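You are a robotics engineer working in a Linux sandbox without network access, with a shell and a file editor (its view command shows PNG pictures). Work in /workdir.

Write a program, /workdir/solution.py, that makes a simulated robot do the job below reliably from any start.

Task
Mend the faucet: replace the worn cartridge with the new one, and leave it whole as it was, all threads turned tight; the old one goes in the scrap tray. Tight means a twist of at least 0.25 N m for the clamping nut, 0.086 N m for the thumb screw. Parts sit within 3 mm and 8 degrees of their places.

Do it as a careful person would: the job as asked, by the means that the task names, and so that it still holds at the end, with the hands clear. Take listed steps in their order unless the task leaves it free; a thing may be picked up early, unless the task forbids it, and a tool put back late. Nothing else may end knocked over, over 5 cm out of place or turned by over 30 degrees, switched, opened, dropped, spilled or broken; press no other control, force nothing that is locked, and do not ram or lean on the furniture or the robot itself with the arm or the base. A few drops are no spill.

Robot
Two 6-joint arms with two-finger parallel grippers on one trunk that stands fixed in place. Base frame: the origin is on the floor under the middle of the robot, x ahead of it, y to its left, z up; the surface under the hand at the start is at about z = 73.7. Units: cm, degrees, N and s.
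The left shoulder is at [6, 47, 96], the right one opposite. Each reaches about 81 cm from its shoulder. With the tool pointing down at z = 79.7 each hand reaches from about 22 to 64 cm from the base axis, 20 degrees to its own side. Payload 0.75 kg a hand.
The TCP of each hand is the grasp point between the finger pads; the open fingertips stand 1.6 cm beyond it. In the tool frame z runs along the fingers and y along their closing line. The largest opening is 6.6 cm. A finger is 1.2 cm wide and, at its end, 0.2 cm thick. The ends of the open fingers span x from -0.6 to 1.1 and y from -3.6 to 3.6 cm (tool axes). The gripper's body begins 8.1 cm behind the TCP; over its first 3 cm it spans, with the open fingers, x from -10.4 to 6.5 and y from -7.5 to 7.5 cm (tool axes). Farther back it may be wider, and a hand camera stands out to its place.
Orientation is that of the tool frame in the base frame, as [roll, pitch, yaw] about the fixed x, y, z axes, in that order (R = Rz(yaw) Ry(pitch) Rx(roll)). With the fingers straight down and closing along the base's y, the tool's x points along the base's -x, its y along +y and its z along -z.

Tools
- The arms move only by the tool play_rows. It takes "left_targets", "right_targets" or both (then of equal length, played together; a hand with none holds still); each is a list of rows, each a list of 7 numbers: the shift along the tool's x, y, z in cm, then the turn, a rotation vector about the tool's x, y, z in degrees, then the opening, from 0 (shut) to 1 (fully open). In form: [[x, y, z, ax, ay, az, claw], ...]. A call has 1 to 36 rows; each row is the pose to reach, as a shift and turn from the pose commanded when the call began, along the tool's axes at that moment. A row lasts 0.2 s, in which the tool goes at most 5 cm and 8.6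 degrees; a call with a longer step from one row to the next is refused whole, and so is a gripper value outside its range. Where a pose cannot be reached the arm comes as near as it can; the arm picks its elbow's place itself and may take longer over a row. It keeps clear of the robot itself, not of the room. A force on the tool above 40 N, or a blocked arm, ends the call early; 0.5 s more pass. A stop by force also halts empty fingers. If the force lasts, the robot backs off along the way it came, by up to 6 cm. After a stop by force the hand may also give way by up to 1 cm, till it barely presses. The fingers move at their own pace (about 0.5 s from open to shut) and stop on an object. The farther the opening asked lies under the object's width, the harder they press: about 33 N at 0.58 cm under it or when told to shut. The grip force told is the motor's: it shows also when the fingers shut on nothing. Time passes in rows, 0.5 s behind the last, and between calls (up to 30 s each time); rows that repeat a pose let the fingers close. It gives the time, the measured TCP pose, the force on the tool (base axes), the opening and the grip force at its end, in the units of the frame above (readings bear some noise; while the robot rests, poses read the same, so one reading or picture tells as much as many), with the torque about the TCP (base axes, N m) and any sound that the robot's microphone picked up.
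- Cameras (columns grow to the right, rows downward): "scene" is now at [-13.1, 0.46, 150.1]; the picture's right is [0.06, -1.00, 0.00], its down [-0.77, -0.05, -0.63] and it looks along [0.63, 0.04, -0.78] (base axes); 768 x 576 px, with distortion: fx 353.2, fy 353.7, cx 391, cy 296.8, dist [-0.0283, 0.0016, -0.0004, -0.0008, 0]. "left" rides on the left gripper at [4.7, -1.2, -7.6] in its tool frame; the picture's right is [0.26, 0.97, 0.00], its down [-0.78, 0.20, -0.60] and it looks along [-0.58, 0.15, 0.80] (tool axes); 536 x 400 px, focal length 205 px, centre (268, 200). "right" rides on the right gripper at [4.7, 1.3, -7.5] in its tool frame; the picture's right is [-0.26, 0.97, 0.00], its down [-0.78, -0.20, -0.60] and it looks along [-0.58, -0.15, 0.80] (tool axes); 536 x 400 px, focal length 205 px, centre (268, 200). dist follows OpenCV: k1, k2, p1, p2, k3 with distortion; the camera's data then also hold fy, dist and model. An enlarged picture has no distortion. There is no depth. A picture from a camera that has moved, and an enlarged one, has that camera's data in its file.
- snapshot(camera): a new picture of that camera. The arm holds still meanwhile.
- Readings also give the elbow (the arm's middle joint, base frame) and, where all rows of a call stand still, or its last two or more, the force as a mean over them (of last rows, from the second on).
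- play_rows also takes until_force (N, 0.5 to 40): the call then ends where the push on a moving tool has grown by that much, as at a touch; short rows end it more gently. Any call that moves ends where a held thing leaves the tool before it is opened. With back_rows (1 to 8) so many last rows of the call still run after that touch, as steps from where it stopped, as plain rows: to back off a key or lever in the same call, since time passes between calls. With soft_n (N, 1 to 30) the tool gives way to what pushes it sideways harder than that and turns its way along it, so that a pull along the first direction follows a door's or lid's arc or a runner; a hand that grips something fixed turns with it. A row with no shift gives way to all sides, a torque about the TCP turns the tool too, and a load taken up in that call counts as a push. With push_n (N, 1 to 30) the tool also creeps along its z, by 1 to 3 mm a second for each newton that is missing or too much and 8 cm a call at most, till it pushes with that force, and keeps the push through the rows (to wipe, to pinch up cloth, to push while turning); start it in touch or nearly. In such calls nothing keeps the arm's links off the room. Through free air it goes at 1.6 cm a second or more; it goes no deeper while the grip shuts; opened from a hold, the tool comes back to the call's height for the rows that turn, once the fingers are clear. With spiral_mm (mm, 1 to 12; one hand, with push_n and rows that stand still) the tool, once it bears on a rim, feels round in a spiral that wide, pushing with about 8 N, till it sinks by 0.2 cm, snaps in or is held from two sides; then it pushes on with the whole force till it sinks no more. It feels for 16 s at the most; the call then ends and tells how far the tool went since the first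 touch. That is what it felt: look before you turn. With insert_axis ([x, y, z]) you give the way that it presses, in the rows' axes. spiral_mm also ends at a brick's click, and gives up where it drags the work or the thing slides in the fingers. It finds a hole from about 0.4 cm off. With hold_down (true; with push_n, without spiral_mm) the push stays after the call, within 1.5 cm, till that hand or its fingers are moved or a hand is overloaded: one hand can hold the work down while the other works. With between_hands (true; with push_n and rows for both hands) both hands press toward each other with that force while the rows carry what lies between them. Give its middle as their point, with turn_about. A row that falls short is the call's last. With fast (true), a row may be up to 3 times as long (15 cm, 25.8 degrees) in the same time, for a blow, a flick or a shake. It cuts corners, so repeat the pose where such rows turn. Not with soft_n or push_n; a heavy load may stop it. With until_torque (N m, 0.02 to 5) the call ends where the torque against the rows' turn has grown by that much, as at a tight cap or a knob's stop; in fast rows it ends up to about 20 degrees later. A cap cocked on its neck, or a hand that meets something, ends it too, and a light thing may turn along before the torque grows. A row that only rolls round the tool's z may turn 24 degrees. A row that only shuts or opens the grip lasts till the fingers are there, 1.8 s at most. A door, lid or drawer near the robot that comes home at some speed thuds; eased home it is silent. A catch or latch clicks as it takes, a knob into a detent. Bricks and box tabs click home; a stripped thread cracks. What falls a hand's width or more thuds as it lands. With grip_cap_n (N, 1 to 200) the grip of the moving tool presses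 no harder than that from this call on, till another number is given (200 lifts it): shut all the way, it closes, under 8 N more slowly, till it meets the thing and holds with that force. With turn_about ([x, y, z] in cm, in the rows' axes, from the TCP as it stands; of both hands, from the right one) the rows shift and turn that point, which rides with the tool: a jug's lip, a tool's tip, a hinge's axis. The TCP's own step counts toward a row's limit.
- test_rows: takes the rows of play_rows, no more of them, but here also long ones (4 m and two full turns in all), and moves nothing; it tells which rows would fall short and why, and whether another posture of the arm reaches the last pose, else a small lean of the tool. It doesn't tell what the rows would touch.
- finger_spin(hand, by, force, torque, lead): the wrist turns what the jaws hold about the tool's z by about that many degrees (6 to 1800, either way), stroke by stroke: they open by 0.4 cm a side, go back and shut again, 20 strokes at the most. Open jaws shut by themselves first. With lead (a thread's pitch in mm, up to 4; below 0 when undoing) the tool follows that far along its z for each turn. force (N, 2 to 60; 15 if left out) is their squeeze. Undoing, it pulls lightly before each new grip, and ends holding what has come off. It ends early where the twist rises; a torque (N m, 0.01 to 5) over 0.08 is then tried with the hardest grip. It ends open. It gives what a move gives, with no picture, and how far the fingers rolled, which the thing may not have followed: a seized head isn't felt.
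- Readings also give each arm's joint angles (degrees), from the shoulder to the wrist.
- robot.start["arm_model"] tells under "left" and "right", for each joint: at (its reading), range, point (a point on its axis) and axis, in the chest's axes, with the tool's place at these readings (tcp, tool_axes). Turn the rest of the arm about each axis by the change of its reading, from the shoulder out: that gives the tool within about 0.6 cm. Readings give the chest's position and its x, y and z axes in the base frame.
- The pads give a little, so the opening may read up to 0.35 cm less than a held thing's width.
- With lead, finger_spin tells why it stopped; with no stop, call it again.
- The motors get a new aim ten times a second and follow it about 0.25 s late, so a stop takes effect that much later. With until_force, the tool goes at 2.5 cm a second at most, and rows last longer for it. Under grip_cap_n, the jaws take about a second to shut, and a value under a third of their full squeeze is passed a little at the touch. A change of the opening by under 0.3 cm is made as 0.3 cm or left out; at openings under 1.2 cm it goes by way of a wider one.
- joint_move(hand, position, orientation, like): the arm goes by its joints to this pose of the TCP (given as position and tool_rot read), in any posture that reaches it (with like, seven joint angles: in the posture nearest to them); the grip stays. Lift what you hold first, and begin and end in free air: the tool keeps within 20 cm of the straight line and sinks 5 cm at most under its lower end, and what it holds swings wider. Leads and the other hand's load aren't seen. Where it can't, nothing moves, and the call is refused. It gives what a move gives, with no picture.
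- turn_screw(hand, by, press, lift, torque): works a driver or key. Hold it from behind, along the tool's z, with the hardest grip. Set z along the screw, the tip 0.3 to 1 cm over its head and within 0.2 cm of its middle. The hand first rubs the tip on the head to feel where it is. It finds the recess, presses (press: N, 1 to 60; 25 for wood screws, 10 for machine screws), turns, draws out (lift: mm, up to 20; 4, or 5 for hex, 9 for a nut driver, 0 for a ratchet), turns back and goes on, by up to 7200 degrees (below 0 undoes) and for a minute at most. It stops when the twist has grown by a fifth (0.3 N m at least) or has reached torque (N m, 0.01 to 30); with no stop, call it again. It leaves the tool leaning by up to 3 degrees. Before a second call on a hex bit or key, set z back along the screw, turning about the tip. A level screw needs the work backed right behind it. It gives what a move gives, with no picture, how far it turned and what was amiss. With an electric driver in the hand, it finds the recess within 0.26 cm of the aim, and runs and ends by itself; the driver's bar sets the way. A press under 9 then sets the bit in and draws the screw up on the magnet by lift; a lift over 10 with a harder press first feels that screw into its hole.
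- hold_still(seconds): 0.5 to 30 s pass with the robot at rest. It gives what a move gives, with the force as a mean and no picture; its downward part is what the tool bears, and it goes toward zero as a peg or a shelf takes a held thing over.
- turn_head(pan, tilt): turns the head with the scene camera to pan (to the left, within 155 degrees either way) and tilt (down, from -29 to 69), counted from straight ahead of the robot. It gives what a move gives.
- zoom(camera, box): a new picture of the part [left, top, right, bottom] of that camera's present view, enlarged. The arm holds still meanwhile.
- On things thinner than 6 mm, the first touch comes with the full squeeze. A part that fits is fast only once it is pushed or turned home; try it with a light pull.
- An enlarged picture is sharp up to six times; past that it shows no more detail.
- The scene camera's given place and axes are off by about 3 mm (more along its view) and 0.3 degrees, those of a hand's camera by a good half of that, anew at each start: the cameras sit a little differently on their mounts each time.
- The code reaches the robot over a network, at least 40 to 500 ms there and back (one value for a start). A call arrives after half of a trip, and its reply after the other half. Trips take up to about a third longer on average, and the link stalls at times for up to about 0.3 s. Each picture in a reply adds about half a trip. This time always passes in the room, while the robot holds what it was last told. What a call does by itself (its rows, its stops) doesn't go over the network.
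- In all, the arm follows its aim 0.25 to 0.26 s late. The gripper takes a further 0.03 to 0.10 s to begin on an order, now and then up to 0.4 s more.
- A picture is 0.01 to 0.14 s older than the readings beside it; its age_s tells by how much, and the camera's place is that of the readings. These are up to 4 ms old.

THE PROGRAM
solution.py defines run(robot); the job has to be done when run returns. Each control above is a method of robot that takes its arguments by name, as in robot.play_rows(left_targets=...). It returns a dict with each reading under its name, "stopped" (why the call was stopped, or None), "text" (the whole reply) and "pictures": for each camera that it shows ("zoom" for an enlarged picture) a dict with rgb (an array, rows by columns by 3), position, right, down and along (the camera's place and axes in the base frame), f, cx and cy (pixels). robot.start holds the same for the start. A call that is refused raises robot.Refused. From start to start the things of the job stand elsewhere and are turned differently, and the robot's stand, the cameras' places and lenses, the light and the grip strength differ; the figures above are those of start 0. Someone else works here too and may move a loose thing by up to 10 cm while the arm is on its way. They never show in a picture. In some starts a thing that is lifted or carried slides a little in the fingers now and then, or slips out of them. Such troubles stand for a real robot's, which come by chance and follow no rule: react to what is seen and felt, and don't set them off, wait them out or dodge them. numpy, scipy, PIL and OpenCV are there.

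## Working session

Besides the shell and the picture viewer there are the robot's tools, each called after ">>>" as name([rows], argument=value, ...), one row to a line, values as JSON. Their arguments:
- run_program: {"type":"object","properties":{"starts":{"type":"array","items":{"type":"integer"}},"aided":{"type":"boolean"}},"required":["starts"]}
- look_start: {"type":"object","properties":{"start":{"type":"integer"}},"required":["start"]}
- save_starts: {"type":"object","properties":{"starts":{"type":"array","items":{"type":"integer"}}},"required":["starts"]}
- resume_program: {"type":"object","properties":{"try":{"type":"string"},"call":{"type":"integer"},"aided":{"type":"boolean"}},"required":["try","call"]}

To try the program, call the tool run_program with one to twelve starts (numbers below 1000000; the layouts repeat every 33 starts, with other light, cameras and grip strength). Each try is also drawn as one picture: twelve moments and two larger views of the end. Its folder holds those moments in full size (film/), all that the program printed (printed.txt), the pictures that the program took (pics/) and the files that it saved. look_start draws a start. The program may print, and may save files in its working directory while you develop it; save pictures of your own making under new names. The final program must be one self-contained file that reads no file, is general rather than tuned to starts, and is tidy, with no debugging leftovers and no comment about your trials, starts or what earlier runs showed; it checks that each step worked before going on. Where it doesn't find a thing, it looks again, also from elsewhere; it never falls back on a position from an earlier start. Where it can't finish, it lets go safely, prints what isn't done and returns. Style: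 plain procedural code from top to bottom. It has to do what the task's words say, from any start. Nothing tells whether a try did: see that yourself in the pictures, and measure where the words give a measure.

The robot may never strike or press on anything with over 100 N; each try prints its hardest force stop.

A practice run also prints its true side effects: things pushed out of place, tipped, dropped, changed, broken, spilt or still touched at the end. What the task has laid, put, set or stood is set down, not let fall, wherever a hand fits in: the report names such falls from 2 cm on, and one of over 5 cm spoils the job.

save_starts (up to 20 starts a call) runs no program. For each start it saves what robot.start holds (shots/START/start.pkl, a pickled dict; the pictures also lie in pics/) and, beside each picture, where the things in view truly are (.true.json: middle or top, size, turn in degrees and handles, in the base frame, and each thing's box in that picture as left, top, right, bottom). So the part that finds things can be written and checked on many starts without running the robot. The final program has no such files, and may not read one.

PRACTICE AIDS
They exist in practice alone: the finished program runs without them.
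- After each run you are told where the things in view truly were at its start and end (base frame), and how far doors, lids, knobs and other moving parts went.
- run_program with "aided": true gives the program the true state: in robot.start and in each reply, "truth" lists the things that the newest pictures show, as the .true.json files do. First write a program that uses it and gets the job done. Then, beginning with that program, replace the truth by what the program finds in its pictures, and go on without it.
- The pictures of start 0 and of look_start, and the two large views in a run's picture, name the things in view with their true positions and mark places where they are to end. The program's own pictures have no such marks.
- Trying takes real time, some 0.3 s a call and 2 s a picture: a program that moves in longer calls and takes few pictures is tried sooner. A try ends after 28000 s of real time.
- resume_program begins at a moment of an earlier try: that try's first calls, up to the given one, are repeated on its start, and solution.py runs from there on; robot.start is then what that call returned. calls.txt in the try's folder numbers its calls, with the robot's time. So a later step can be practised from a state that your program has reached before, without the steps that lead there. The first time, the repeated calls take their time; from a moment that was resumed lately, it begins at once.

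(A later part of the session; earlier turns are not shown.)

```bash
cd /workdir && cat src/g_plan.py
```

```text
# ---------------------------------------------------------------- choosing grips and ways

ROUND = ("nut", "dome", "screw")
TIP = {"worn cartridge": 4.85, "new cartridge": 4.85, "nut": 0.55, "dome": 0.7, "lever": 0.45, "screw": 0.4}  # fingertips over the foot
WIDTH = {"worn cartridge": 0.98, "new cartridge": 0.98, "nut": 4.42, "dome": 5.05, "lever": 3.8, "screw": 1.74}
LEANS = (0, 10, 18, 25, 32, 38, 44, 50, 58, 66)
WAISTS = {"worn cartridge": (2.5, 5.8), "new cartridge": (2.5, 5.8), "nut": (1.4,), "dome": (1.6,), "lever": (0.4, 1.2), "screw": (0.7, 1.15)}


def open_width(width):
    return min(width + (1.5 if width < 3.5 else 2.2), FULL_WIDTH)


def grip_on(name, yaw, lean, height=None):
    """The tool's pose in the part's frame, with the middle of the pads on the part's axis."""
    height = height or TIP[name] + 0.6 * np.cos(np.radians(lean)) + abs(np.sin(np.radians(lean)))
    return pointing_down(UP * height, yaw, lean) @ frame([0, 0, -1])


def width_in(name, grip):
    """How wide a part is between the pads: by its ends, by the cartridge's body, or as it is usually taken."""
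    if abs(grip[2, 1]) > 0.7:
        return SHAPE[name][0]["corners"][:, 2].max()
    return 3.2 if "cartridge" in name and apply(grip, [0, 0, 1])[2] < 3.5 else WIDTH[name]


@lru_cache
def usual_grips(name):
    """Grips on a standing part, each with its drawback. The screw is to be laid on its side, and the lever's handle has to stay clear."""
    leans = (*LEANS, *np.negative(LEANS[1:6]))
    if name == "screw":
        return [(max(38 - lean, 0) / 4, grip_on(name, yaw, lean)) for lean in LEANS for yaw in range(0, 360, 20)]
    if name != "lever":
        return [(3 * (lean < 0), grip_on(name, yaw, lean)) for lean in leans for yaw in range(0, 360, 20 if name in ROUND else 90)]
    grips = [(3 * (lean < 0) + 4 * (abs(yaw) > 40), grip_on(name, side + yaw, lean)) for lean in leans for side in (0, 180) for yaw in range(-44, 45, 11)]
    hand, points = hand_shape(open_width(WIDTH[name])), points_of(SHAPE[name], np.eye(4))
    return [(drawback, grip) for drawback, grip in grips if clearance(hand, grip, points[points[:, 0] < -4]) > 0.45]


def rescue_grips(name, source):
    """Grips from above on a fallen part, each with its drawback: the nearer to its top the hand is, the sooner it can be stood up."""
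    grips = [grip_on(name, yaw, lean, height) for height in WAISTS[name] for lean in range(-175, 181, 5) for yaw in range(0, 360, 15)]
    if name in ("nut", "dome", "lever"):
        middle = SHAPE[name][0]["corners"][:, 2].max() / 2
        grips += [upright(UP * middle, yaw) @ frame([0, -1, 0], turn([-90, 0, 0]) @ turn([0, 0, roll])) for yaw in range(0, 360, 15) for roll in (0, 180)]
    points, result = points_of(SHAPE[name], source), []
    for grip in [grip for grip in grips if tilt_of(source @ grip) > 115 and abs((source @ grip)[2, 1]) < 0.7]:
        tool, width = source @ grip, width_in(name, grip)
        if points_of(finger_shape(open_width(width)), tool)[:, 2].min() > points[:, 2].min() - 0.05 and clearance(finger_shape(width + 0.7), tool, points) > 0:
            result.append(((180 - tilt_of(grip)) / 5 + 12 * abs(tool[2, 1]) + 10 * abs(grip[2, 1]) + (width < 1), grip))
    return sorted(result, key=lambda item: item[0])


def seat_of(job, name):
    return raised(job.faucet, SEAT[name])


def place_on_faucet(job, name):
    return raised(seat_of(job, name), job.mounted[name])


def faucet_top(job):
    return points_of(faucet_shape(job.mounted), job.faucet)[:, 2].max()


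def obstacles(job, but=None):
    return np.vstack([job.clutter] + [points_of(shape, pose) for shape, pose in known_things(job) if pose is not job.loose.get(but)])


def clearance(shape, pose, points):
    local = apply(inverse(pose), points).T
    return min((piece["planes"][:, :3] @ local + piece["planes"][:, 3:]).max(axis=0).min() for piece in shape if piece["planes"] is not None)


def strain(job, arm, hand, tool, points, rise):
    """How awkward it is to work at this pose and to rise from it; infinite where that can't be done."""
    lowest = apply(tool, np.vstack([piece["corners"] for piece in hand[2:]]))[:, 2].min()
    if lowest < job.faucet[2, 3] + 0.5 or not reaches(arm, tool) or not reaches(arm, raised(tool, rise)):
        return np.inf
    room = min(clearance(hand, raised(tool, height), points) for height in (0, rise / 2, rise))
    if room < 0.1:
        return np.inf
    angles, cramp = angles_for(arm, tool), (32 / max(spread(arm, tool), 23)) ** 6
    return (angles[5] / 110) ** 4 + (angles[3] / 45) ** 2 + (180 - tilt_of(tool)) / 20 + 1 / (room + 0.3) + 20 / angles[2] + cramp


def rise_from(job, name, pose):
    """How far the hand rises straight up from a part's place: clear of what lies under it where it sits on the faucet."""
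    if length((pose - job.faucet)[:2, 3]) > 1:
        return 6.0
    return {"nut": 6.7, "dome": 7.0}.get(name, 3.2)


def easiest(job, arm, name, grip, poses, points):
    """Of these poses of a part, the one that is the easiest with this grip, as (strain, pose)."""
    hand = hand_shape(open_width(width_in(name, grip)))
    choices = [(strain(job, arm, hand, pose @ grip, points, rise_from(job, name, pose)), pose) for pose in poses]
    return min([(np.inf, None)] + choices, key=lambda item: item[0])


def plan_grip(job, arms, name, source, targets=None):
    """The arm and grip that take a part the most easily from source, and on to one of the targets if any are given."""
    points, best = obstacles(job, name), (np.inf, None)
    for drawback, grip in rescue_grips(name, source) if tilt_of(source) > 30 else usual_grips(name):
        least = drawback + (180 - tilt_of(source @ grip) + (180 - tilt_of(grip) if targets else 0)) / 20
        for arm in arms if least < best[0] else ():
            total = drawback + easiest(job, arm, name, grip, [source], points)[0]
            if targets and total < best[0]:
                total += easiest(job, arm, name, grip, targets, points)[0]
            best = min(best, (total, (arm, grip)), key=lambda item: item[0])
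    return best[1]


def plan_strokes(job, arm, name):
    """The least lean that leaves the hand room to turn a threaded part, and the yaws between which it can go."""
    place, points = place_on_faucet(job, name), obstacles(job)
    middle = round(heading_to(arm, place[:3, 3]) - yaw_of(place))
    choices = []
    for lean in LEANS:
        ends = [middle, middle]
        for end, way in enumerate((-5, 5)):
            while abs(ends[end] - middle) < 90 and easiest(job, arm, name, grip_on(name, ends[end] + way, lean), [place], points)[0] < np.inf:
                ends[end] += way
        choices.append((lean, *ends))
    if not any(high - low >= 20 for _, low, high in choices):
        raise Stuck(f"the hand has no room to turn the {name}")
    return max(choices, key=lambda item: min(item[2] - item[1], 80) - item[0])


def goals_of(job, name):
    """The poses in which a part may end: in the middle of the scrap tray, or on its seat."""
    if name == "worn cartridge":
        return resting_poses(name, apply(job.tray, UP * 0.4))
    return [seat_of(job, name) @ upright(0, yaw) for yaw in range(0, 360, {"lever": 360, "dome": 360, "new cartridge": 180}.get(name, 20))]


def free_spots(job, arm, toward, tilt):
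    """Poses on bare table, well apart from other things, in which the arm can set down what it holds; the best first.

    The part is tipped by tilt in the way that makes the hand lean less.
    """
    points, shape = obstacles(job), SHAPE[arm.held]
    hinge = np.cross(UP, arm.hold[2, :3]) + 0.01 * arm.hold[1, :3]
    tipped = frame(axes=turn(tilt * hinge / length(hinge)))
    tipped = raised(tipped, -points_of(shape, tipped)[:, 2].min())
    gaps = np.minimum(ndimage.distance_transform_edt(job.bare) * CELL + 1, KDTree(points[:, :2]).query(GRID[..., :2])[0])
    places, rooms = GRID[::3, ::3].reshape(-1, 3) + UP * job.faucet[2, 3], gaps[::3, ::3].ravel()
    costs = np.linalg.norm((places - toward)[:, :2], axis=1) / 10 + 50 / np.clip(rooms, 1, 9)
    for index in (index for index in costs.argsort() if rooms[index] > (6 if tilt else 3)):
        facing = heading_to(arm, places[index]) - yaw_of(tipped @ inverse(arm.hold)) + 180
        poses = [upright(places[index], facing + yaw) @ tipped for yaw in range(-120, 121, 30)]
        poses = [pose for pose in poses if reaches(arm, pose @ inverse(arm.hold)) and at_places(gaps, points_of(shape, pose)).min() > 1.5]
        choices = [easiest(job, arm, arm.held, inverse(arm.hold), [pose], points) for pose in poses]
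        for effort, pose in sorted(choices, key=lambda item: item[0])[:3]:
            if effort < 7:
                rooms[np.linalg.norm(places - places[index], axis=1) < 4] = 0
                yield pose


def no_lower_than(arm, pose, level):
    """The pose raised to this level, and drawn in or bent as far as the arm's length and joints then ask."""
    pose, inward = raised(pose, max(level - pose[2, 3], 0)), np.r_[arm.shoulder[:2] - pose[:2, 3], 0]
    while angles_for(arm, pose)[2] < 15:
        pose = frame(0.3 * inward / length(inward)) @ pose
    return true_pose(arm, np.clip(angles_for(arm, pose), arm.limits[0] + 3, arm.limits[1] - 3), arm.errors)


def way_across(arm, start, goal, level):
    """The tool's way by the joints from over the start to over the goal, no lower than this level."""
    ends = [no_lower_than(arm, pose, level) for pose in (start, goal)]
    first, last = (angles_for(arm, pose) for pose in ends)
    count = int(max(length((ends[1] - ends[0])[:3, 3]) / 3, abs(last - first).max() / 12) * (2 if arm.held else 1)) + 2
    shares = (1 - np.cos(np.linspace(0, np.pi, count + 1))) / 2
    return [no_lower_than(arm, true_pose(arm, first + (last - first) * share, arm.errors), level) for share in shares]


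def travel(job, arm, goal):
    """Go to the goal, crossing on the lowest level that is well clear of everything; a load is carried as low as it can be."""
    start, points = tool_pose(arm), obstacles(job)
    bodies = [(hand_shape(arm.width), np.eye(4))] + ([(SHAPE[arm.held], arm.hold)] if arm.held else [])
    floor = job.faucet[2, 3] + 7.5 + max(pose[2, 3] - points_of(shape, pose @ at)[:, 2].min() for shape, at in bodies for pose in (start, goal))

    def is_clear(pose, gap):
        return all(clearance(shape, pose @ at, points) > gap for shape, at in bodies)

    for level in floor + np.arange(22):
        across = way_across(arm, start, goal, level)
        if all(is_clear(pose, 1.5) for pose in across):
            break
    heights = np.array([pose[2, 3] for pose in [start, *across, goal]])
    for k, pose in enumerate(across if arm.held else (), 1):
        while heights[k] > floor + 0.5 and is_clear(raised(pose, heights[k] - 1 - pose[2, 3]), 2):
            heights[k] -= 1
    heights = ndimage.maximum_filter(np.minimum(np.maximum.accumulate(heights), np.maximum.accumulate(heights[::-1])[::-1]), 3)
    corners = [start, *(raised(pose, height - pose[2, 3]) for pose, height in zip(across, heights[1:])), goal]
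    follow(arm, [pose for a, b in zip(corners, corners[1:]) for pose in between(a, b, 2.5 if arm.held else 3, 20)])


def rest_pose(arm):
    return pointing_down(arm.shoulder + [24, 0, 14])


def park(job, arm):
    if length((tool_pose(arm) - rest_pose(arm))[:3, 3]) > 5:
        travel(job, arm, rest_pose(arm))


def calibrate(job, arm):
    """Look at the faucet from as near as is safe, with the wrist rolled in three ways."""
    centre, hand, points = apply(job.faucet, UP * 16), hand_shape(FULL_WIDTH), obstacles(job)
    for roll in (0, -60, 60, -30, 30, 0):
        nearest = 9 if arm.sightings else 13
        poses = [pointing_down(centre, heading_to(arm, centre), lean) @ frame([0, 0, -distance], turn([0, 0, roll]))
                 for distance in range(nearest, 40, 3) for lean in LEANS]
        poses = [pose for pose in poses if reaches(arm, raised(pose, 1)) and clearance(hand, pose, points) > nearest / 4]
        if poses and len(arm.sightings) < 3:
            travel(job, arm, poses[0])
            sight(job, arm)
    if arm is job.worker and len(arm.sightings) < 2:
        raise Stuck("the hand's camera doesn't make out the faucet")


def take_turn(job, arm):
    """Make way for this arm, and get to know it if it hasn't worked yet."""
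    for other in job.arms.values():
        if other is not arm:
            park(job, other)
    if not arm.sightings:
        calibrate(job, arm)


def look_around(job, place):
    """Views of the table: by the head with the arms out of the way, then by the hands, from near this place outward."""
    for arm in job.arms.values():
        park(job, arm)
    for aside in (0, -30, 30):
        yield scene_view(job, pan_to(place) + aside)
    if job.faucet is None:
        return
    spots = sorted([[x, y] for x in (24, 40, 56) for y in range(-40, 61, 20)], key=lambda spot: length(spot - place[:2]))
    for spot in [place[:2]] + spots:
        hand, points = hand_shape(FULL_WIDTH), obstacles(job)
        choices = [(arm, upright([*spot, job.faucet[2, 3] + height], heading_to(arm, spot)) @ pointing_down([-back, 0, 0], 0, lean))
                   for back in (3, 10) for arm in (job.worker, job.helper) for lean in (0, 15, 30) for height in (19, 26)]
        for arm, pose in [(arm, pose) for arm, pose in choices if not arm.held and reaches(arm, pose) and clearance(hand, pose, points) > 2.5][:1]:
            take_turn(job, arm)
            travel(job, arm, pose)
            yield hand_view(arm)
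```

```bash
cd /workdir && cat src/e_look.py src/c_fit.py
```

```text
# ---------------------------------------------------------------- looking with a hand's camera

ERROR_SIZES = np.array([1, 0.7, 0.7, 3, 3, 2, 0.4, 0.4, 0.4, 0.2, 0.2, 0.15, 0.2, 0.2, 0.2])


def hand_picture(arm):
    return arm.robot.snapshot(camera=arm.side)["pictures"][arm.side]


def seen_from(arm, pose):
    return inverse(tool_pose(arm) @ arm.camera) @ pose


def finger_cover(arm):
    return finger_shape(arm.width), inverse(arm.camera)


def hand_covers(job, arm):
    return [finger_cover(arm)] + ([(SHAPE[arm.held], inverse(arm.camera) @ arm.hold)] if arm.held else [])


def sight(job, arm, picture=None):
    """Tell from the faucet in the hand's picture where the hand truly is, and correct the arm's errors by that."""
    picture = picture or hand_picture(arm)
    covers = hand_covers(job, arm)
    doubt = (-4, 0, 4) if len(arm.sightings) < 2 else (0,)
    guesses = [seen_from(arm, turned(job.faucet, [x, y, z], tool_pose(arm)[:3, 3])) for x in doubt for y in doubt for z in doubt]
    pose, support = search(picture, faucet_shape(job.mounted), guesses, 20, [1, 1, 1, 5, 5, 5], covers, (0, 0, 15))
    if support < 0.52:
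        print("   sight failed %.2f" % support)  # dev
        return False
    arm.sightings.append((arm.angles, pose @ frame(UP * 17)))

    def misses(errors):
        camera, result = frame(errors[9:12], turn(errors[12:])) @ arm.mount, [errors / ERROR_SIZES / 2]
        for angles, seen in arm.sightings:
            gap = inverse(raised(job.faucet, 17)) @ true_pose(arm, angles, errors) @ camera @ seen
            result.append(np.r_[gap[:3, 3] / 0.08, turn_of(gap) / 0.4] * 15 / length(seen[:3, 3]))
        return np.hstack(result)

    before = misses(arm.errors)[-6:] * [.08, .08, .08, .4, .4, .4]  # dev
    arm.errors = least_squares(misses, arm.errors, loss="soft_l1", x_scale=ERROR_SIZES, max_nfev=25, ftol=1e-4).x
    arm.camera = frame(arm.errors[9:12], turn(arm.errors[12:])) @ arm.mount
    print("   sight %.2f" % support, before, misses(arm.errors)[-6:] * [.08, .08, .08, .4, .4, .4])  # dev
    return True


def close_up(robot, camera, view, points, margin):
    """An enlarged picture of these points, given in the frame of a camera whose whole picture is like view."""
    pixels, size = project(view, points), np.array(view["rgb"].shape[1::-1])
    half = size * np.clip(((np.ptp(pixels, axis=0) + 2 * margin) / size).max(), 1 / 6, 1) / 2
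    middle = np.clip((pixels.min(axis=0) + pixels.max(axis=0)) / 2, half, size - half)
    return robot.zoom(camera=camera, box=np.round(np.r_[middle - half, middle + half]).astype(int).tolist())["pictures"]["zoom"]


def hand_close_up(arm, shape, pose, margin):
    return close_up(arm.robot, arm.side, arm.view, points_of(shape, pose), margin)


def slack_in(pose, shifts, turns):
    """Slacks along and about the outer axes, taken over to the axes of this pose."""
    return np.sqrt(np.square([shifts, turns]) @ pose[:3, :3] ** 2).ravel()


def at_distances(name, poses):
    """Guesses in a camera's frame; the screw gets nearer and farther ones too, since its knurls catch a fit of the wrong size."""
    return [frame(pose[:3, 3] * share) @ pose for share in ((0, -0.04, 0.04) if name == "screw" else (0,)) for pose in poses]


def check_hold(job, arm):
    """Measure anew how the held part lies in the fingers; that it has swung is believed where it fits the picture clearly better."""
    shape, known, best = SHAPE[arm.held], arm.hold, 0.36
    pinched = apply(inverse(known), UP)
    covers = [finger_cover(arm), (faucet_shape(job.mounted), seen_from(arm, job.faucet))]
    picture = hand_close_up(arm, shape, inverse(arm.camera) @ known, 35)
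    for span in (0, 12, 36):
        guesses = [inverse(arm.camera) @ turned(known, [0, a, 0], UP) for a in range(-span, span + 1, 6)]
        slack = slack_in(known, [0.3, 0.15, 0.3], [1.5, 5 if span else 1, 3])
        pose, support = search(picture, shape, at_distances(arm.held, guesses), max(2 * span, 30), slack, covers, pinched)
        if support > best + 0.04 and abs(apply(arm.camera @ pose, pinched)[1]) < 0.45:
            arm.hold, best = arm.camera @ pose, support
        if span and best > 0.4:
            break
    print("   hold %s %.2f" % (arm.held, best), arm.hold[:3, 3], "change", (arm.hold - known)[:3, 3], turn_of(arm.hold @ inverse(known)))  # dev
    keep(picture, shape, inverse(arm.camera) @ arm.hold, covers, "hold %.2f" % best)  # dev
    if tilt_of(inverse(known) @ arm.hold) > 12:
        raise Mishap(f"the {arm.held} has swung round in the fingers")


def aim_at_hole(job, arm, target):
    """The screw's target, shifted to the hole in the lever, which droops while it is loose; from the side, the hand's camera sees it.

    The aim is a little short, because a leaning hand slides forward when it bears down.
    """
    tool, shape, hole = tool_pose(arm), SHAPE["lever"], UP * (SEAT["screw"] - SEAT["lever"])
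    lever = seen_from(arm, raised(job.faucet, SEAT["lever"]) @ turned(np.eye(4), [0, -3, 0], UP * 0.55))
    if inverse(lever)[2, 3] < 10:
        picture = hand_close_up(arm, shape[:1], lever, 30)
        pose, support = search(picture, shape, [lever], 40, [0.5, 0.5, 0.5, 3, 3, 3], hand_covers(job, arm), hole)
        keep(picture, shape, pose, hand_covers(job, arm), "hole %.2f" % support)  # dev
        print("   hole %.2f" % support, (tool @ arm.camera)[:3, :3] @ (apply(pose, hole) - apply(lever, hole)), turn_of(inverse(lever) @ pose))  # dev
        if support > 0.45 and length(apply(pose, hole) - apply(lever, hole)) < 0.8:
            lever = pose
    return frame(apply(tool @ arm.camera @ lever, hole) - target[:3, 3] - tool[:3, 2] * [0.12, 0.12, 0]) @ target


def tidied(name, pose):
    """A loose part's pose as seen, made quite upright if it is nearly so; a round part that lies gets its y axis level."""
    if tilt_of(pose) < 7:
        return tilted(pose, 0, TIP[name] + 1)
    return pose @ upright(0, np.degrees(np.arctan2(pose[2, 1], pose[2, 0]))) if name in ROUND else pose


def look_at_loose(job, arm, name, span):
    """Measure anew where a part lies; tells whether it was seen near its known place."""
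    shape, known, height = SHAPE[name], job.loose[name], TIP[name] + 1
    standing = tilt_of(known) < 1
    rolls = (0,) if name in ROUND else (0, -10, 10) if standing else range(-45, 46, 15)
    guesses = [seen_from(arm, turned(known @ upright(0, roll), UP * yaw, apply(known, UP * height)))
               for roll in rolls for yaw in ((0,) if standing else (0, -10, 10))]
    covers = hand_covers(job, arm) + [(other, seen_from(arm, pose)) for other, pose in known_things(job) if pose is not known]
    picture = hand_close_up(arm, shape, guesses[0], 40)
    slack = slack_in(known, [1, 1, 0.5], [1.5, 1.5, 10] if standing else [10, 10, 10])
    pose, support = search(picture, shape, at_distances(name, guesses), span, slack, covers, UP * height)
    keep(picture, shape, pose, covers, "loose %.2f" % support)  # dev
    pose = tool_pose(arm) @ arm.camera @ pose
    print("   loose %s %.2f" % (name, support), pose[:3, 3], "change", (pose - job.loose[name])[:3, 3], turn_of(pose @ inverse(job.loose[name])))  # dev
    if support > 0.35:
        job.loose[name] = tidied(name, pose)
    return support > 0.35


# ---------------------------------------------------------------- fitting shapes to pictures

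def camera_pose(picture):
    axes = np.column_stack([picture["right"], picture["down"], picture["along"]])
    return frame(picture["position"], Rotation.from_matrix(axes).as_matrix())


def project(picture, points):
    return points[..., :2] / np.maximum(points[..., 2:], 0.5) * picture["f"] + [picture["cx"], picture["cy"]]


def tones(picture, blur):
    """The picture on a log scale, where contrast doesn't depend on the light."""
    if ("tones", blur) not in picture:
        picture["tones", blur] = np.log(cv2.GaussianBlur(np.asarray(picture["rgb"], np.float32), (0, 0), blur) + 25)
    return picture["tones", blur]


def sample(image, pixels):
    flat = np.asarray(pixels, np.float32).reshape(-1, 2)
    padded = np.resize(flat, (len(flat) // 1000 + 1, 1000, 2))
    values = cv2.remap(image, padded, None, cv2.INTER_LINEAR, borderMode=cv2.BORDER_REPLICATE)
    return values.reshape(-1, *image.shape[2:])[:len(flat)].reshape(*pixels.shape[:-1], *image.shape[2:])


def hidden(points, bodies):
    """Which of these points lie behind or in the bodies, given as (shape, pose); all in the camera's frame."""
    result = np.zeros(len(points), bool)
    for shape, pose in bodies:
        back = inverse(pose)
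        eye, rays = back[:3, 3], points @ back[:3, :3].T
        for piece in shape:
            if piece["planes"] is not None:
                normals = piece["planes"][:, :3]
                rate = rays @ normals.T + 1e-12
                crossing = -(normals @ eye + piece["planes"][:, 3] + 0.02) / rate
                enters = np.where(rate < 0, crossing, 0).max(axis=1)
                leaves = np.where(rate > 0, crossing, 1).min(axis=1)
                result |= np.maximum(enters, 0) < np.minimum(leaves, 1)
    return result


def outline(picture, shape, pose, covers=()):
    """The visible points on a shape's edges and silhouettes, each with its tangent, in the shape's frame."""
    eye = inverse(pose)[:3, 3]
    edges = []
    for piece in shape:
        edges.append(piece["edges"])
        for (r0, z0), (r1, z1) in zip(piece["profile"], piece["profile"][1:]):
            cosine = ((z1 - z0) * r0 + (r0 - r1) * (z0 - eye[2])) / ((z1 - z0) * np.hypot(*eye[:2]) + 1e-9)
            if abs(cosine) < 1:
                for a in np.arctan2(eye[1], eye[0]) + np.arccos(cosine) * np.array([-1, 1]):
                    c, s = np.cos(a), np.sin(a)
                    edges.append(segment([r0 * c, r0 * s, z0], [r1 * c, r1 * s, z1], piece["gap"]))
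    edges = np.vstack(edges)
    points = apply(pose, edges[:, :3])
    pixels = project(picture, points)
    inside = (points[:, 2] > 1) & (pixels > 3).all(axis=1) & (pixels < np.array(picture["rgb"].shape[1::-1]) - 4).all(axis=1)
    return edges[inside & ~hidden(points, [(shape, pose), *covers])]


def edge_pixels(picture, edges, pose):
    pixels = project(picture, apply(pose, edges[:, :3]))
    along = project(picture, apply(pose, edges[:, :3] + 0.01 * edges[:, 3:])) - pixels
    along /= np.linalg.norm(along, axis=1, keepdims=True) + 1e-12
    return pixels - 0.5, along[:, ::-1] * [1, -1]


def edge_candidates(picture, pixels, normals, reach):
    """Where along each normal the picture has an edge (pixels), and how clear it is (0 to 1)."""
    steps = np.arange(-reach - 2, reach + 3)
    lines = pixels[:, None] + normals[:, None] * steps[None, :, None]
    aside = (normals[:, ::-1] * [1, -1])[:, None]
    colours = np.exp(np.mean([sample(tones(picture, 0.8), lines + k * aside) for k in (-3, -1.5, 0, 1.5, 3)], axis=0))
    slope = np.linalg.norm(colours[:, 2:] - colours[:, :-2], axis=2)
    before, here, after = slope[:, :-2], slope[:, 1:-1], slope[:, 2:]
    peak = (here > before) & (here >= after)
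    offsets = steps[2:-2] + np.where(peak, 0.5 * (before - after) / np.minimum(before - 2 * here + after, -1e-6), 0)
    contrast = (here / colours[:, 2:-2].mean(axis=2)) ** 2
    return offsets, np.where(peak, contrast / (contrast + 0.12 ** 2), 0)


def fit(picture, shape, pose, slack, covers=(), reach=8.0, pivot=(0, 0, 0), prior=None):
    """Refine a shape's pose in the camera's frame by its edges.

    slack tells how far the pose may lie from the prior: shifts along and turns about the shape's axes at the pivot.
    Gives the pose and the share of the visible edges that the picture bears out.
    """
    prior = pose if prior is None else prior
    centre = frame(pivot)
    stiffness = 1 / np.r_[slack[:3], np.radians(slack[3:])] ** 2
    support = 0.0
    for width in np.geomspace(max(reach / 2, 1.0), 1.0, 5):
        edges = outline(picture, shape, pose, covers)
        if len(edges) < 12:
            return pose, 0.0
        anchors, normals = edge_pixels(picture, edges, pose)
        offsets, clarity = edge_candidates(picture, anchors, normals, int(2.5 * width + 1))
        rows = np.arange(len(edges))
        for _ in range(4):
            points = apply(pose, edges[:, :3])
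            gaps = offsets - ((project(picture, points) - 0.5 - anchors) * normals).sum(axis=1)[:, None]
            likely = clarity * np.exp(-0.5 * (gaps / width) ** 2)
            best = likely.argmax(axis=1)
            gap, support = gaps[rows, best], float(likely[rows, best].mean())
            weight = likely[rows, best] / (2 * width) ** 2
            pull = np.column_stack([normals, -(normals * points[:, :2]).sum(axis=1) / points[:, 2]]) * picture["f"] / points[:, 2:]
            pull = pull @ pose[:3, :3]
            jacobian = np.hstack([pull, np.cross(edges[:, :3] - pivot, pull)])
            away = inverse(prior @ centre) @ pose @ centre
            away = np.r_[away[:3, 3], np.radians(turn_of(away))]
            step = np.linalg.solve(jacobian.T * weight @ jacobian + np.diag(stiffness), jacobian.T @ (weight * gap) - stiffness * away)
            pose = pose @ centre @ frame(step[:3], turn(np.degrees(step[3:]))) @ inverse(centre)
    return pose, support


def edge_map(picture, blur):
    """How clear an edge each pixel has, for each of eight directions of its normal."""
    if ("edges", blur) not in picture:
        image = tones(picture, blur)
        dx, dy = (cv2.Sobel(image, cv2.CV_32F, i, 1 - i) * blur / 4 for i in (1, 0))
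        xx, xy, yy = (dx * dx).sum(axis=2), (dx * dy).sum(axis=2), (dy * dy).sum(axis=2)
        layers = []
        for a in np.arange(8) * np.pi / 8:
            power = np.maximum((xx - yy) * np.float32(np.cos(2 * a)) + xy * np.float32(2 * np.sin(2 * a)), 0)
            layers.append(np.pad((power / (xx + yy + 0.1 ** 2))[1:-1, 1:-1] ** 2, 1))
        picture["edges", blur] = np.array(layers)
    return picture["edges", blur]


def slide(picture, shape, poses, span, covers=(), blur=2.0):
    """Slide each pose's outline up to span pixels over the picture; gives the poses at their best places, best first."""
    layers = edge_map(picture, blur)
    shifts = np.arange(-int(span / blur), int(span / blur) + 1) * int(blur)
    found = []
    for pose in poses:
        edges = outline(picture, shape, pose, covers)
        if len(edges) < 12:
            continue
        pixels, normals = edge_pixels(picture, edges[::1 + len(edges) // 250], pose)
        layer = np.round(np.arctan2(normals[:, 1], normals[:, 0]) * 8 / np.pi).astype(int) % 8
        columns = np.clip(np.round(pixels[:, :1]).astype(int) + shifts, 0, layers.shape[2] - 1)
        rows = np.clip(np.round(pixels[:, 1:]).astype(int) + shifts, 0, layers.shape[1] - 1)
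        scores = layers[layer[:, None, None], rows[:, :, None], columns[:, None, :]].mean(axis=0)
        row, column = np.unravel_index(scores.argmax(), scores.shape)
        middle = pixels.mean(axis=0) - [picture["cx"], picture["cy"]]
        a, b = np.r_[middle, picture["f"]], np.r_[middle + shifts[[column, row]], picture["f"]]
        axis = np.cross(a, b)
        swing = turn(axis / (length(axis) + 1e-9) * np.degrees(np.arctan2(length(axis), a @ b)))
        found.append(((scores.max() - 0.15) * len(edges), frame(axes=swing) @ pose))
    return [pose for _, pose in sorted(found, key=lambda item: -item[0])]


def search(picture, shape, poses, span, slack, covers=(), pivot=(0, 0, 0), count=3):
    """Of the fits near these poses, the one that accounts for the most edges, and its support."""
    fits = []
    for pose in slide(picture, shape, poses, span, covers)[:count]:
        rough = fit(picture, shape, pose, slack, covers, 6, pivot)[0]
        fits.append(fit(picture, shape, rough, slack, covers, 3, pivot, pose))
    return max(fits, key=lambda item: (item[1] - 0.3) * len(outline(picture, shape, item[0], covers)), default=(poses[0], 0.0))
```

```bash
cd /workdir && cat src/a_geom.py src/b_shapes.py src/d_arm.py
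```

```text
import itertools
from functools import lru_cache
from types import SimpleNamespace

import cv2
import numpy as np
from scipy import ndimage
from scipy.optimize import least_squares
from scipy.spatial import ConvexHull, KDTree
from scipy.spatial.transform import Rotation

UP = np.array([0.0, 0.0, 1.0])


class Mishap(Exception):
    """A step went wrong in a way that another try may mend."""


class Stuck(Exception):
    """The job can't go on."""


# ---------------------------------------------------------------- geometry (cm, degrees; a pose is a 4 x 4 matrix)

def turn(vector):
    return cv2.Rodrigues(np.radians(np.asarray(vector, float)))[0]


def turn_of(matrix):
    return Rotation.from_matrix(matrix[:3, :3]).as_rotvec(degrees=True)


def frame(place=(0, 0, 0), axes=np.eye(3)):
    pose = np.eye(4)
    pose[:3, :3], pose[:3, 3] = axes, place
    return pose


def upright(place, yaw=0.0):
    return frame(place, turn([0, 0, yaw]))


def inverse(pose):
    return frame(-pose[:3, :3].T @ pose[:3, 3], pose[:3, :3].T)


def apply(pose, points):
    return np.asarray(points, float) @ pose[:3, :3].T + pose[:3, 3]


def raised(pose, height):
    return frame(UP * height) @ pose


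def turned(pose, vector, centre):
    return frame(centre, turn(vector)) @ frame(-np.asarray(centre)) @ pose


def yaw_of(pose):
    return float(np.degrees(np.arctan2(pose[1, 0], pose[0, 0])))


def tilt_of(pose):
    return float(np.degrees(np.arccos(np.clip(pose[2, 2], -1, 1))))


def tilted(pose, tilt, height=0.0):
    """The pose tipped further or righted to this tilt, about the point at this height on its axis."""
    hinge = np.cross(UP, pose[:3, 2]) + [1e-9, 0, 0]
    return turned(pose, hinge / length(hinge) * (tilt - tilt_of(pose)), apply(pose, UP * height))


def wrap(angle, period=360.0):
    return (angle + period / 2) % period - period / 2


def length(vector):
    return float(np.linalg.norm(vector))


# ---------------------------------------------------------------- shapes: convex solids with the edges that a camera sees

def segment(a, b, gap):
    a, b = np.asarray(a, float), np.asarray(b, float)
    count = max(1, int(round(length(b - a) / gap)))
    points = a + np.outer((np.arange(count) + 0.5) / count, b - a)
    return np.hstack([points, np.tile((b - a) / length(b - a), (count, 1))])


def circle(radius, z, gap, x=0.0, y=0.0):
    a = np.linspace(0, 2 * np.pi, max(10, int(2 * np.pi * radius / gap)), endpoint=False)
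    return np.column_stack([x + radius * np.cos(a), y + radius * np.sin(a), z + 0 * a, -np.sin(a), np.cos(a), 0 * a])


def solid(corners, edges=(), profile=(), gap=0.2):
    corners = np.asarray(corners, float).reshape(-1, 3)
    planes = np.unique(ConvexHull(corners).equations.round(5), axis=0) if len(corners) else None
    return {"corners": corners, "planes": planes, "edges": np.vstack([np.zeros((0, 6)), *edges]), "profile": profile, "gap": gap}


def box(xs, ys, zs, gap=0.2, pose=np.eye(4)):
    corners = apply(pose, [[x, y, z] for x in xs for y in ys for z in zs])
    return solid(corners, [segment(corners[i], corners[i | bit], gap) for i in range(8) for bit in (1, 2, 4) if not i & bit])


def lathe(profile, creases=None, gap=0.2):
    rims = profile if creases is None else [profile[i] for i in creases]
    corners = np.vstack([circle(r, z, r / 4)[:, :3] for r, z in profile])
    return solid(corners, [circle(r, z, gap) for r, z in rims], profile, gap)


def mark(radius, z, x=0.0, y=0.0, gap=0.2):
    return solid([], [circle(radius, z, gap, x, y)])


def lifted(shape, z):
    return [dict(piece, corners=piece["corners"] + UP * z, edges=piece["edges"] + [0, 0, z, 0, 0, 0],
                 planes=None if piece["planes"] is None else piece["planes"] @ frame(-UP * z),
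                 profile=[(r, h + z) for r, h in piece["profile"]]) for piece in shape]


# ---------------------------------------------------------------- the things of the job
# Each frame has z up along the thing's axis. The spout and the handle point along -x, the cartridge's two lugs along y.

STAND = [box((-7.5, 7.5), (-10, 10), (3.59, 6.13), 0.4),
         box((-9.91, 9.91), (6.02, 10), (0.1, 3.59), 0.4), box((-9.91, 9.91), (-10, -6.02), (0.1, 3.59), 0.4),
         lathe([(2.86, 6.13), (2.86, 6.655)], [1], 0.3), lathe([(2.567, 6.85), (2.567, 13.395)], [1], 0.3),
         solid([[x, y, z - drop] for x, z in ((-2, 10.49), (-11, 10.89)) for y in (-1.58, 1.58) for drop in (0, 1.6)],
               [segment([-3, y, 9.99], [-10, y, 10.29], 0.4) for y in (-1.58, 1.58)]),
         lathe([(1.836, 13.395), (1.836, 14.56)]), mark(1.545, 14.56)]
HANDLE_SECTION = [(-0.915, 0.3), (0.915, 0.3), (-0.6, 0), (0.6, 0), (-0.6, 0.6), (0.6, 0.6)]
CARTRIDGE = [lathe([(1.51, 0), (1.51, 3.17)]), lathe([(1.0, 3.17), (1.0, 4.29)]),
             box((-0.49, 0.49), (-0.49, 0.49), (4.29, 6.6), 0.12), mark(0.21, 6.6),
             box((-0.27, 0.27), (-1.83, -1.3), (1.245, 1.98), 0.12), box((-0.27, 0.27), (1.3, 1.83), (1.245, 1.98), 0.12)]
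SHAPE = {
    "worn cartridge": CARTRIDGE,
    "new cartridge": CARTRIDGE,
    "nut": [lathe([(2.228, 0), (2.228, 2.357), (2.1, 2.484)], [0, 2]), mark(1.106, 2.484), mark(1.86, 0)],
    "dome": [lathe([(2.562, 0)] + [(1.579 + 0.983 * np.cos(a), 2.627 + 0.983 * np.sin(a)) for a in np.linspace(0, np.pi / 2, 10)], [0]),
             mark(1.232, 3.61), mark(2.35, 0)],
    "lever": [lathe([(1.964, 0), (1.964, 2.19), (1.749, 2.406)]), mark(1.8, -0.12), box((-0.56, 0.56), (-0.56, 0.56), (-0.12, 0.3), 0.12),
              mark(0.18, 2.406, -1.21, 0.605), mark(0.18, 2.406, -1.21, -0.605), mark(0.25, 2.406),
              solid([[x, y, z - drop] for x, z in ((-1.7, 1.89), (-8.47, 3.05)) for y, drop in HANDLE_SECTION],
                    [segment([-1.7, y, 1.89 - drop], [-8.47, y, 3.05 - drop], 0.3) for y, drop in HANDLE_SECTION])],
    "screw": [lathe([(0.808, 0), (0.905, 0.1), (0.905, 1.215), (0.808, 1.315)], [0, 3], 0.12),
              lathe([(0.09, -1.21), (0.182, -1.03), (0.182, 0)], [0], 0.06)],
}
SEAT = {"worn cartridge": 12.6, "new cartridge": 12.6, "nut": 13.71, "dome": 13.4, "lever": 17.25, "screw": 19.66}
LYING = [(90, roll) for roll in (0, 40, 140, 180, 220, 320)]
RESTS = {"worn cartridge": [(0, 0), *LYING], "new cartridge": [(0, 0), *LYING],  # ways to rest: tipped about y, rolled about the axis
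         "nut": [(0, 0), (90, 0), (180, 0)], "dome": [(0, 0), (90, 0), (180, 0)], "screw": [(90, 0), (180, 0)],
         "lever": [(0, 0), (-20, 0), (184, 0), (90, 97), (90, -97)]}
TRAY = [box((-6.5, 6.5), (-5, 5), (0, 0.4), 1), box((-6.5, 6.5), (-5, -4.7), (0, 2.8)), box((-6.5, 6.5), (4.7, 5), (0, 2.8)),
        box((-6.5, -6.2), (-5, 5), (0, 2.8)), box((6.2, 6.5), (-5, 5), (0, 2.8))]
LEAFLET = [solid([[z * 0.51, y, z] for y in np.linspace(-21, 21, 22) for z in np.linspace(0, 26.5, 16)] + [[19.3, -21, 0], [19.3, 21, 0]],
                 [box((0, 0.1), (-21, 21), (0, 29.7), 1, frame(axes=turn([0, 27, 0])))["edges"]])]
PLINTH = [box((8, 18.2), (-60, 60), (80, 84), 0.3)]  # the robot's own, in the base frame


def faucet_shape(parts):
    """The stand with these parts on it, each given with its height over its seat."""
    return STAND + [piece for name, height in parts.items() for piece in lifted(SHAPE[name], SEAT[name] + height)]


@lru_cache
def finger_shape(width):
    blade = [(x, y, 1.65) for x in (-0.65, 0.68) for y in (-0.03, 0.3)] + [(x, y, -4.3) for x in (-2.1, 2.1) for y in (-0.03, 3)]
    root = [(x, y, z) for x in (-3, 3) for y in (0.6, 3.2) for z in (-4.3, -8)]
    return [solid([[x, side * (width / 2 + y), z] for x, y, z in corners]) for corners in (blade, root) for side in (-1, 1)]


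@lru_cache
def hand_shape(width):
    return finger_shape(width) + [box((-10.9, 7), (-8, 8), (-22, -7.6)), box((3, 7), (-3.2, 3.2), (-10, -6.3))]


def points_of(shape, pose):
    return apply(pose, np.vstack([np.vstack([piece["corners"], piece["edges"][::3, :3]]) for piece in shape]))


# ---------------------------------------------------------------- the arms
# arm.aim is the commanded pose and arm.angles are the joints as read. arm.errors tell how the arm truly differs:
# six joint offsets, a shift of its foot, and a shift and turn of its camera. All other poses are true ones.

FULL_WIDTH = 6.6
FLANGE = turn([0, 90, 0])
STIFFNESS = np.array([75.0, 460, 400, 18, 65, 18])  # N cm per degree
USUAL_LAG = np.array([[-0.15, -1.7, -0.85, -0.15, -0.2, -0.25], [0.15, -0.3, -0.05, 0.15, 0.15, 0.2]])  # of each joint, either way
LAG_SPREAD = np.array([0.25, 1.1, 1.3, 0.55, 0.6, 0.6])


def chain(arm, angles):
    """The tool's pose at these joint angles, and each joint's axis and place."""
    axes, place, joints = np.eye(3), arm.shoulder, []
    for angle, axis, link in zip(angles, (2, 1, 1, 0, 1, 0), (0, arm.links[0], arm.links[1], 0, 0, arm.links[2])):
        joints.append((axes[:, axis], place))
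        axes = axes @ turn(np.eye(3)[axis] * angle)
        place = place + axes[:, 0] * link
    return frame(place, axes @ FLANGE), joints


def leverage(arm, angles):
    """How far the tool rises for a radian of each joint."""
    tool, joints = chain(arm, angles)
    return np.array([np.cross(axis, tool[:3, 3] - place)[2] for axis, place in joints])


def joint_angles(arm, pose):
    upper, fore, hand = arm.links
    wrist = pose[:3, 3] - hand * pose[:3, 2] - arm.shoulder
    elbow = np.arccos(np.clip((wrist @ wrist - upper ** 2 - fore ** 2) / (2 * upper * fore), -1, 1))
    lift = np.arctan2(wrist[2], np.hypot(*wrist[:2])) + np.arctan2(fore * np.sin(elbow), upper + fore * np.cos(elbow))
    heading = np.arctan2(wrist[1], wrist[0])
    rest = turn([0, np.degrees(lift - elbow), 0]) @ turn([0, 0, -np.degrees(heading)]) @ pose[:3, :3] @ FLANGE.T
    return np.degrees([heading, -lift, elbow, np.arctan2(rest[1, 0], -rest[2, 0]),
                       np.arccos(np.clip(rest[0, 0], -1, 1)), np.arctan2(rest[0, 1], rest[0, 2])])


def make_arm(robot, side):
    model = robot.start["arm_model"][side]
    chest = frame(robot.start["chest position"], np.transpose(robot.start["chest axes"]))
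    corners = apply(chest, [model["point"][1], model["point"][3], model["point"][5], model["tcp"]])
    arm = SimpleNamespace(robot=robot, side=side, shoulder=corners[0], links=np.linalg.norm(np.diff(corners, axis=0), axis=1),
                          errors=np.zeros(15), sightings=[], opening=FULL_WIDTH, aim=None, held=None, hold=None, span=0,
                          snapped=False, sought=None, view=robot.start["pictures"][side], lag=USUAL_LAG.copy())
    note(arm, robot.start)
    tool, joints = chain(arm, arm.angles)
    arm.camera = arm.mount = inverse(tool) @ camera_pose(robot.start["pictures"][side])
    arm.limits = np.array([sorted(angle + np.sign(axis @ chest[:3, :3] @ model["axis"][j]) * (np.array(model["range"][j]) - model["at"][j]))
                           for j, angle, (axis, _) in zip((0, 1, 3, 4, 5, 6), arm.angles, joints)]).T
    return arm


def note(arm, reply):
    axes = Rotation.from_euler("xyz", reply[arm.side + "_tool_rot"], degrees=True).as_matrix()
    arm.angles = joint_angles(arm, frame(reply[arm.side + "_position"], axes))
    arm.width, arm.torque = reply[arm.side + "_grip_width"], np.array(reply[arm.side + "_torque"])
    arm.posture = list(reply[arm.side + "_joint angles"])
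    arm.snapped |= "snap" in (reply.get("heard") or "")
    return reply


def true_pose(arm, angles, errors):
    return frame(errors[6:9]) @ chain(arm, angles + errors[:6])[0]


def tool_pose(arm):
    return true_pose(arm, arm.angles, arm.errors)


def angles_for(arm, pose):
    return joint_angles(arm, frame(-arm.errors[6:9]) @ pose) - arm.errors[:6]


def spread(arm, pose):
    return length((pose[:3, 3] - arm.shoulder)[:2])


def reaches(arm, pose):
    angles = angles_for(arm, pose)
    within_limits = (angles > arm.limits[0] + 4).all() and (angles < arm.limits[1] - 4).all()
    return within_limits and 24 < angles[2] < 150 and angles[4] > 20 and spread(arm, pose) > 12


def heading_to(arm, place):
    return float(np.degrees(np.arctan2(place[1] - arm.shoulder[1], place[0] - arm.shoulder[0])))


def pointing_down(place, yaw=0.0, lean=0.0):
    """The tool facing along yaw with its camera behind it, and its fingers swung forward from the vertical by lean."""
    return frame(place, turn([0, 0, yaw]) @ turn([0, 180 - lean, 0]))


def swing_to(arm, pose):
    """Go by the joints, after which the commanded pose is known."""
    arm.aim = chain(arm, angles_for(arm, pose) + arm.lag.mean(axis=0))[0]
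    note(arm, arm.robot.joint_move(hand=arm.side, position=arm.aim[:3, 3].tolist(), like=arm.posture,
                                   orientation=Rotation.from_matrix(arm.aim[:3, :3]).as_euler("xyz", degrees=True).tolist()))


def between(start, goal, step, swing):
    """Poses on the straight way to the goal, at most step cm and swing degrees apart."""
    shift, rotation = goal[:3, 3] - start[:3, 3], turn_of(inverse(start) @ goal)
    count = max(1, int(np.ceil(max(length(shift) / step, length(rotation) / swing))))
    return [frame(start[:3, 3] + shift * k / count, start[:3, :3] @ turn(rotation * k / count)) for k in range(1, count + 1)]


def has_lost(arm):
    return arm.held and arm.width < 0.6 * arm.span


def play_rows(arm, aims, **options):
    """Command these poses in one call; tells whether the robot let all of them run."""
    rows = [np.r_[step[:3, 3], turn_of(step), arm.opening / FULL_WIDTH] for step in inverse(arm.aim) @ aims]
    reply = note(arm, arm.robot.play_rows(**{arm.side + "_targets": np.round(rows, 6).tolist()}, **options))
    arm.aim = aims[-1]
    if reply["stopped"] or "out of reach" in reply["text"]:
        swing_to(arm, tool_pose(arm))
    return not reply["stopped"]


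def play(arm, aims):
    """Command any number of poses one after the other; tells whether the robot let all of them run."""
    aims = [pose for a, b in zip([arm.aim] + aims, aims) for pose in between(a, b, 6, 24)]
    for first in range(0, len(aims), 36):
        done = play_rows(arm, aims[first:first + 36], fast=True)
        if has_lost(arm):
            raise Mishap(f"the {arm.held} slipped out of the fingers")
        if not done:
            return False
    return True


def follow(arm, path, push=None):
    """Lead the tool along these poses, commanding each joint ahead by the lag that its friction and load give it.

    With push, the tool may be in touch and bears down by that many newtons; without, the lags are learnt anew at the end.
    """
    last, way, aims = arm.angles, np.zeros(6), []
    for pose in path:
        angles = angles_for(arm, pose)
        way, last = np.clip(way + (angles - last) / 0.08, -1, 1), angles
        order = angles + arm.lag.mean(axis=0) + way * (arm.lag[1] - arm.lag[0]) / 2
        if push:
            order -= push * leverage(arm, angles) / STIFFNESS
        aims.append(chain(arm, np.clip(order, arm.limits[0] + 1, arm.limits[1] - 1))[0])
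    start = arm.angles  # dev
    done = play(arm, aims + aims[-1:])
    TRACE.append((arm.side, start, last, way, order, arm.angles, push, len(path), len(LOG) + BASE))  # dev
    if push is None:
        if not done:
            raise Mishap("the arm met something on its way")
        for j in np.flatnonzero((abs(way) == 1) & (abs(last - arm.angles) < 1.5)):
            arm.lag[int(way[j] > 0), j] += 0.6 * (last - arm.angles)[j]
        arm.lag = np.clip(arm.lag, USUAL_LAG - LAG_SPREAD, USUAL_LAG + LAG_SPREAD)


def move(arm, goal, step=3.0, push=None):
    follow(arm, between(tool_pose(arm), goal, step, 10), push)


def settle(arm, goal, within=0.08):
    for attempt in range(7):
        miss = length((tool_pose(arm) - goal)[:3, 3] * [1, 1, 0.5])
        if miss < within and length(turn_of(inverse(goal) @ tool_pose(arm))) < 0.8:
            return
        if attempt > 1 and miss > 0.3 or attempt == 6: print("   settle", attempt, (tool_pose(arm) - goal)[:3, 3])  # dev
        if miss > 0.5 and attempt > 2:
            swing_to(arm, tool_pose(arm))
            raise Mishap("something holds the hand up")
        move(arm, goal, 1.0)


def set_grip(arm, opening, force=200):
    arm.opening = opening
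    play_rows(arm, [arm.aim] * 2, grip_cap_n=force)
```

```bash
cd /workdir && cp -r src src_backup_8 && for n in "new cartridge" nut dome lever screw; do echo "$n: $(cat runs/05[0134]_*/dev.txt | grep "^   seat $n" | sed "s/   seat $n //" | cut -c1-4 | sort | tr '\n' ' ')"; done; cat dev/wrap.py | head -80; ls dev; ls runs/054_start54 | head; ls runs/054_start54/pics | wc -l
```

```text
new cartridge: 0.53 0.54 0.56 0.58 0.61 0.61 0.62 0.62 0.64 0.64 0.66 0.66 0.67 0.68 
nut: 0.22 0.22 0.24 0.27 0.57 0.58 0.58 0.58 0.59 0.60 0.61 0.62 0.63 0.64 0.64 0.65 0.66 0.66 0.66 0.66 0.67 0.67 0.67 0.69 0.69 0.71 0.72 0.73 
dome: 0.41 0.42 0.42 0.67 0.68 0.69 0.69 0.69 0.69 0.70 0.72 0.73 0.76 0.76 0.78 
lever: 0.58 0.63 0.63 0.68 0.68 0.69 0.69 0.70 0.70 0.70 0.71 0.72 
screw: 0.19 0.21 0.22 0.25 0.31 0.36 0.37 0.37 0.38 0.41 0.52 0.53 0.53 0.53 0.54 0.54 0.54 0.55 0.56 0.56 0.57 0.58 0.58 0.59 0.59 0.59 0.59 0.60 0.60 0.60 0.60 0.60 0.60 0.61 0.61 0.61 0.62 0.64 0.64 0.64 0.65 0.70 0.71 0.71 0.73 

# ================= dev wrapper
import pickle, time, base64, traceback
np.set_printoptions(precision=2, suppress=True, linewidth=200)
JOB = []; LOG = []; TRACE = []; TRUTH = {}; CHECK = {}
import builtins
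OUT = []
def print(*a): OUT.append(' '.join(str(x) for x in a))
def tell(*a): print(*a); builtins.print(*a)
class Logged:
    def __init__(s, robot):
        s._r = robot; s.start = robot.start; s.Refused = robot.Refused; s.last = robot.start
        for t in robot.start.get('truth') or []: TRUTH[t['name']] = t
    def __getattr__(s, name):
        def f(**kw):
            r = getattr(s._r, name)(**kw)
            for t in r.get('truth') or []: TRUTH[t['name']] = t
            if 'left_position' in r: s.last = r
            LOG.append((name, kw, {k: v for k, v in r.items() if k != 'pictures'}, {c: {k: v for k, v in p.items() if k != 'rgb'} for c, p in r.get('pictures', {}).items()}))
            if r.get('stopped') or 'heard' in r.get('text', ''):
                print('   [%d] %s' % (len(LOG) + BASE, name), (r.get('stopped') or '')[:90], [l for l in r['text'].split('\n') if 'heard' in l])
            return r
        return f
def tr(*names):
    for n in names:
        t = TRUTH.get(n)
        if t: print('     true', n, t['centre'], t.get('yaw'), t.get('tilt'), t.get('foot_top_z'))
def show(arm, tag=''):
    r = arm.robot.last; T = tool_pose(arm)
    print('[%d]' % (len(LOG) + BASE), tag, 't', r['t'], T[:3, 3], 'z', T[:3, 2][:2] * 57.3, 'yaw %.1f' % wrap(yaw_of(T) + 180), 'F', r.get(arm.side + '_mean force', r[arm.side + '_force']), 'T', r[arm.side + '_torque'], 'w', arm.width, r[arm.side + '_grasp_force'])
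FITS = []
def keep(p, shape, pose, covers, tag):
    e = outline(p, shape, pose, covers)
    FITS.append((len(LOG), tag, project(p, apply(pose, e[:, :3])).astype(np.float32), pose))
def checkpoint(job, tag=''):
    arms = job.arms.values(); rob = job.robot
    for a in [job, *arms]: a.robot = None
    views = [a.view for a in arms]
    for a in arms: a.view = None
    CHECK[len(LOG) + BASE] = pickle.dumps(job)
    for a, v in zip(arms, views): a.view = v
    for a in [job, *arms]: a.robot = rob
    print('== checkpoint', len(LOG) + BASE, tag)
def restore(robot):
    job = pickle.loads(base64.b64decode(STATE))
    for a in [job, *job.arms.values()]: a.robot = robot
    for a in job.arms.values(): a.view = dict(rgb=np.zeros((400, 536, 3)), f=205, cx=268, cy=200)
    return job
def run(robot):
    LOG.clear(); OUT.clear(); TRACE.clear(); TRUTH.clear(); CHECK.clear(); FITS.clear(); t0 = time.time()
    try: main(Logged(robot))
    except Exception: tell(traceback.format_exc()[-900:])
    finally:
        pickle.dump(LOG, open('log.pkl', 'wb')); pickle.dump(FITS, open('fits.pkl', 'wb')); pickle.dump(TRACE, open('trace.pkl', 'wb')); pickle.dump(CHECK, open('check.pkl', 'wb'))
        open('dev.txt', 'w').write('\n'.join(OUT) + '\n')
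        tell('calls', len(LOG), 'pictures', sum(len(l[3]) for l in LOG), 'real %.0f s' % (time.time() - t0))
a5.py
a6.py
all.py
b1.py
ba.py
c10.py
c11.py
c12.py
c13.py
c14.py
c15.py
c16.py
c17.py
c18.py
c19.py
c20.py
c21.py
c22.py
c23.py
c9.py
calls.py
common.py
d3.py
dl.py
e1.py
e2.py
e3.py
e4.py
e5.py
e6.py
e7.py
ed10.py
ed11.py
ed12.py
ed13.py
ed14.py
ed15.py
ed16.py
ed17.py
ed18.py
ed19.py
ed20.py
ed21.py
ed22.py
ed23.py
ed24.py
ed25.py
ed26.py
ed27.py
ed28.py
ed29.py
ed9.py
fits.py
kin.py
lay.py
lib0.py
m1.py
m2.py
m3.py
maps.py
mk.py
models.py
mont.py
p1.py
p2.py
sim.py
stats.py
sub.py
t1.py
tru.py
truth.py
v1.py
w1.py
wrap.py
x1.py
x10.py
x11.py
x12.py
x13.py
x14.py
x15.py
x16.py
x17.py
x18.py
x19.py
x2.py
x20.py
x21.py
x22.py
x23.py
x3.py
x4.py
x5.py
x6.py
x7.py
x8.py
x9.py
calls.txt
check.pkl
dev.txt
film
film.png
fits.pkl
log.pkl
pics
printed.txt
solution.py
1164
```

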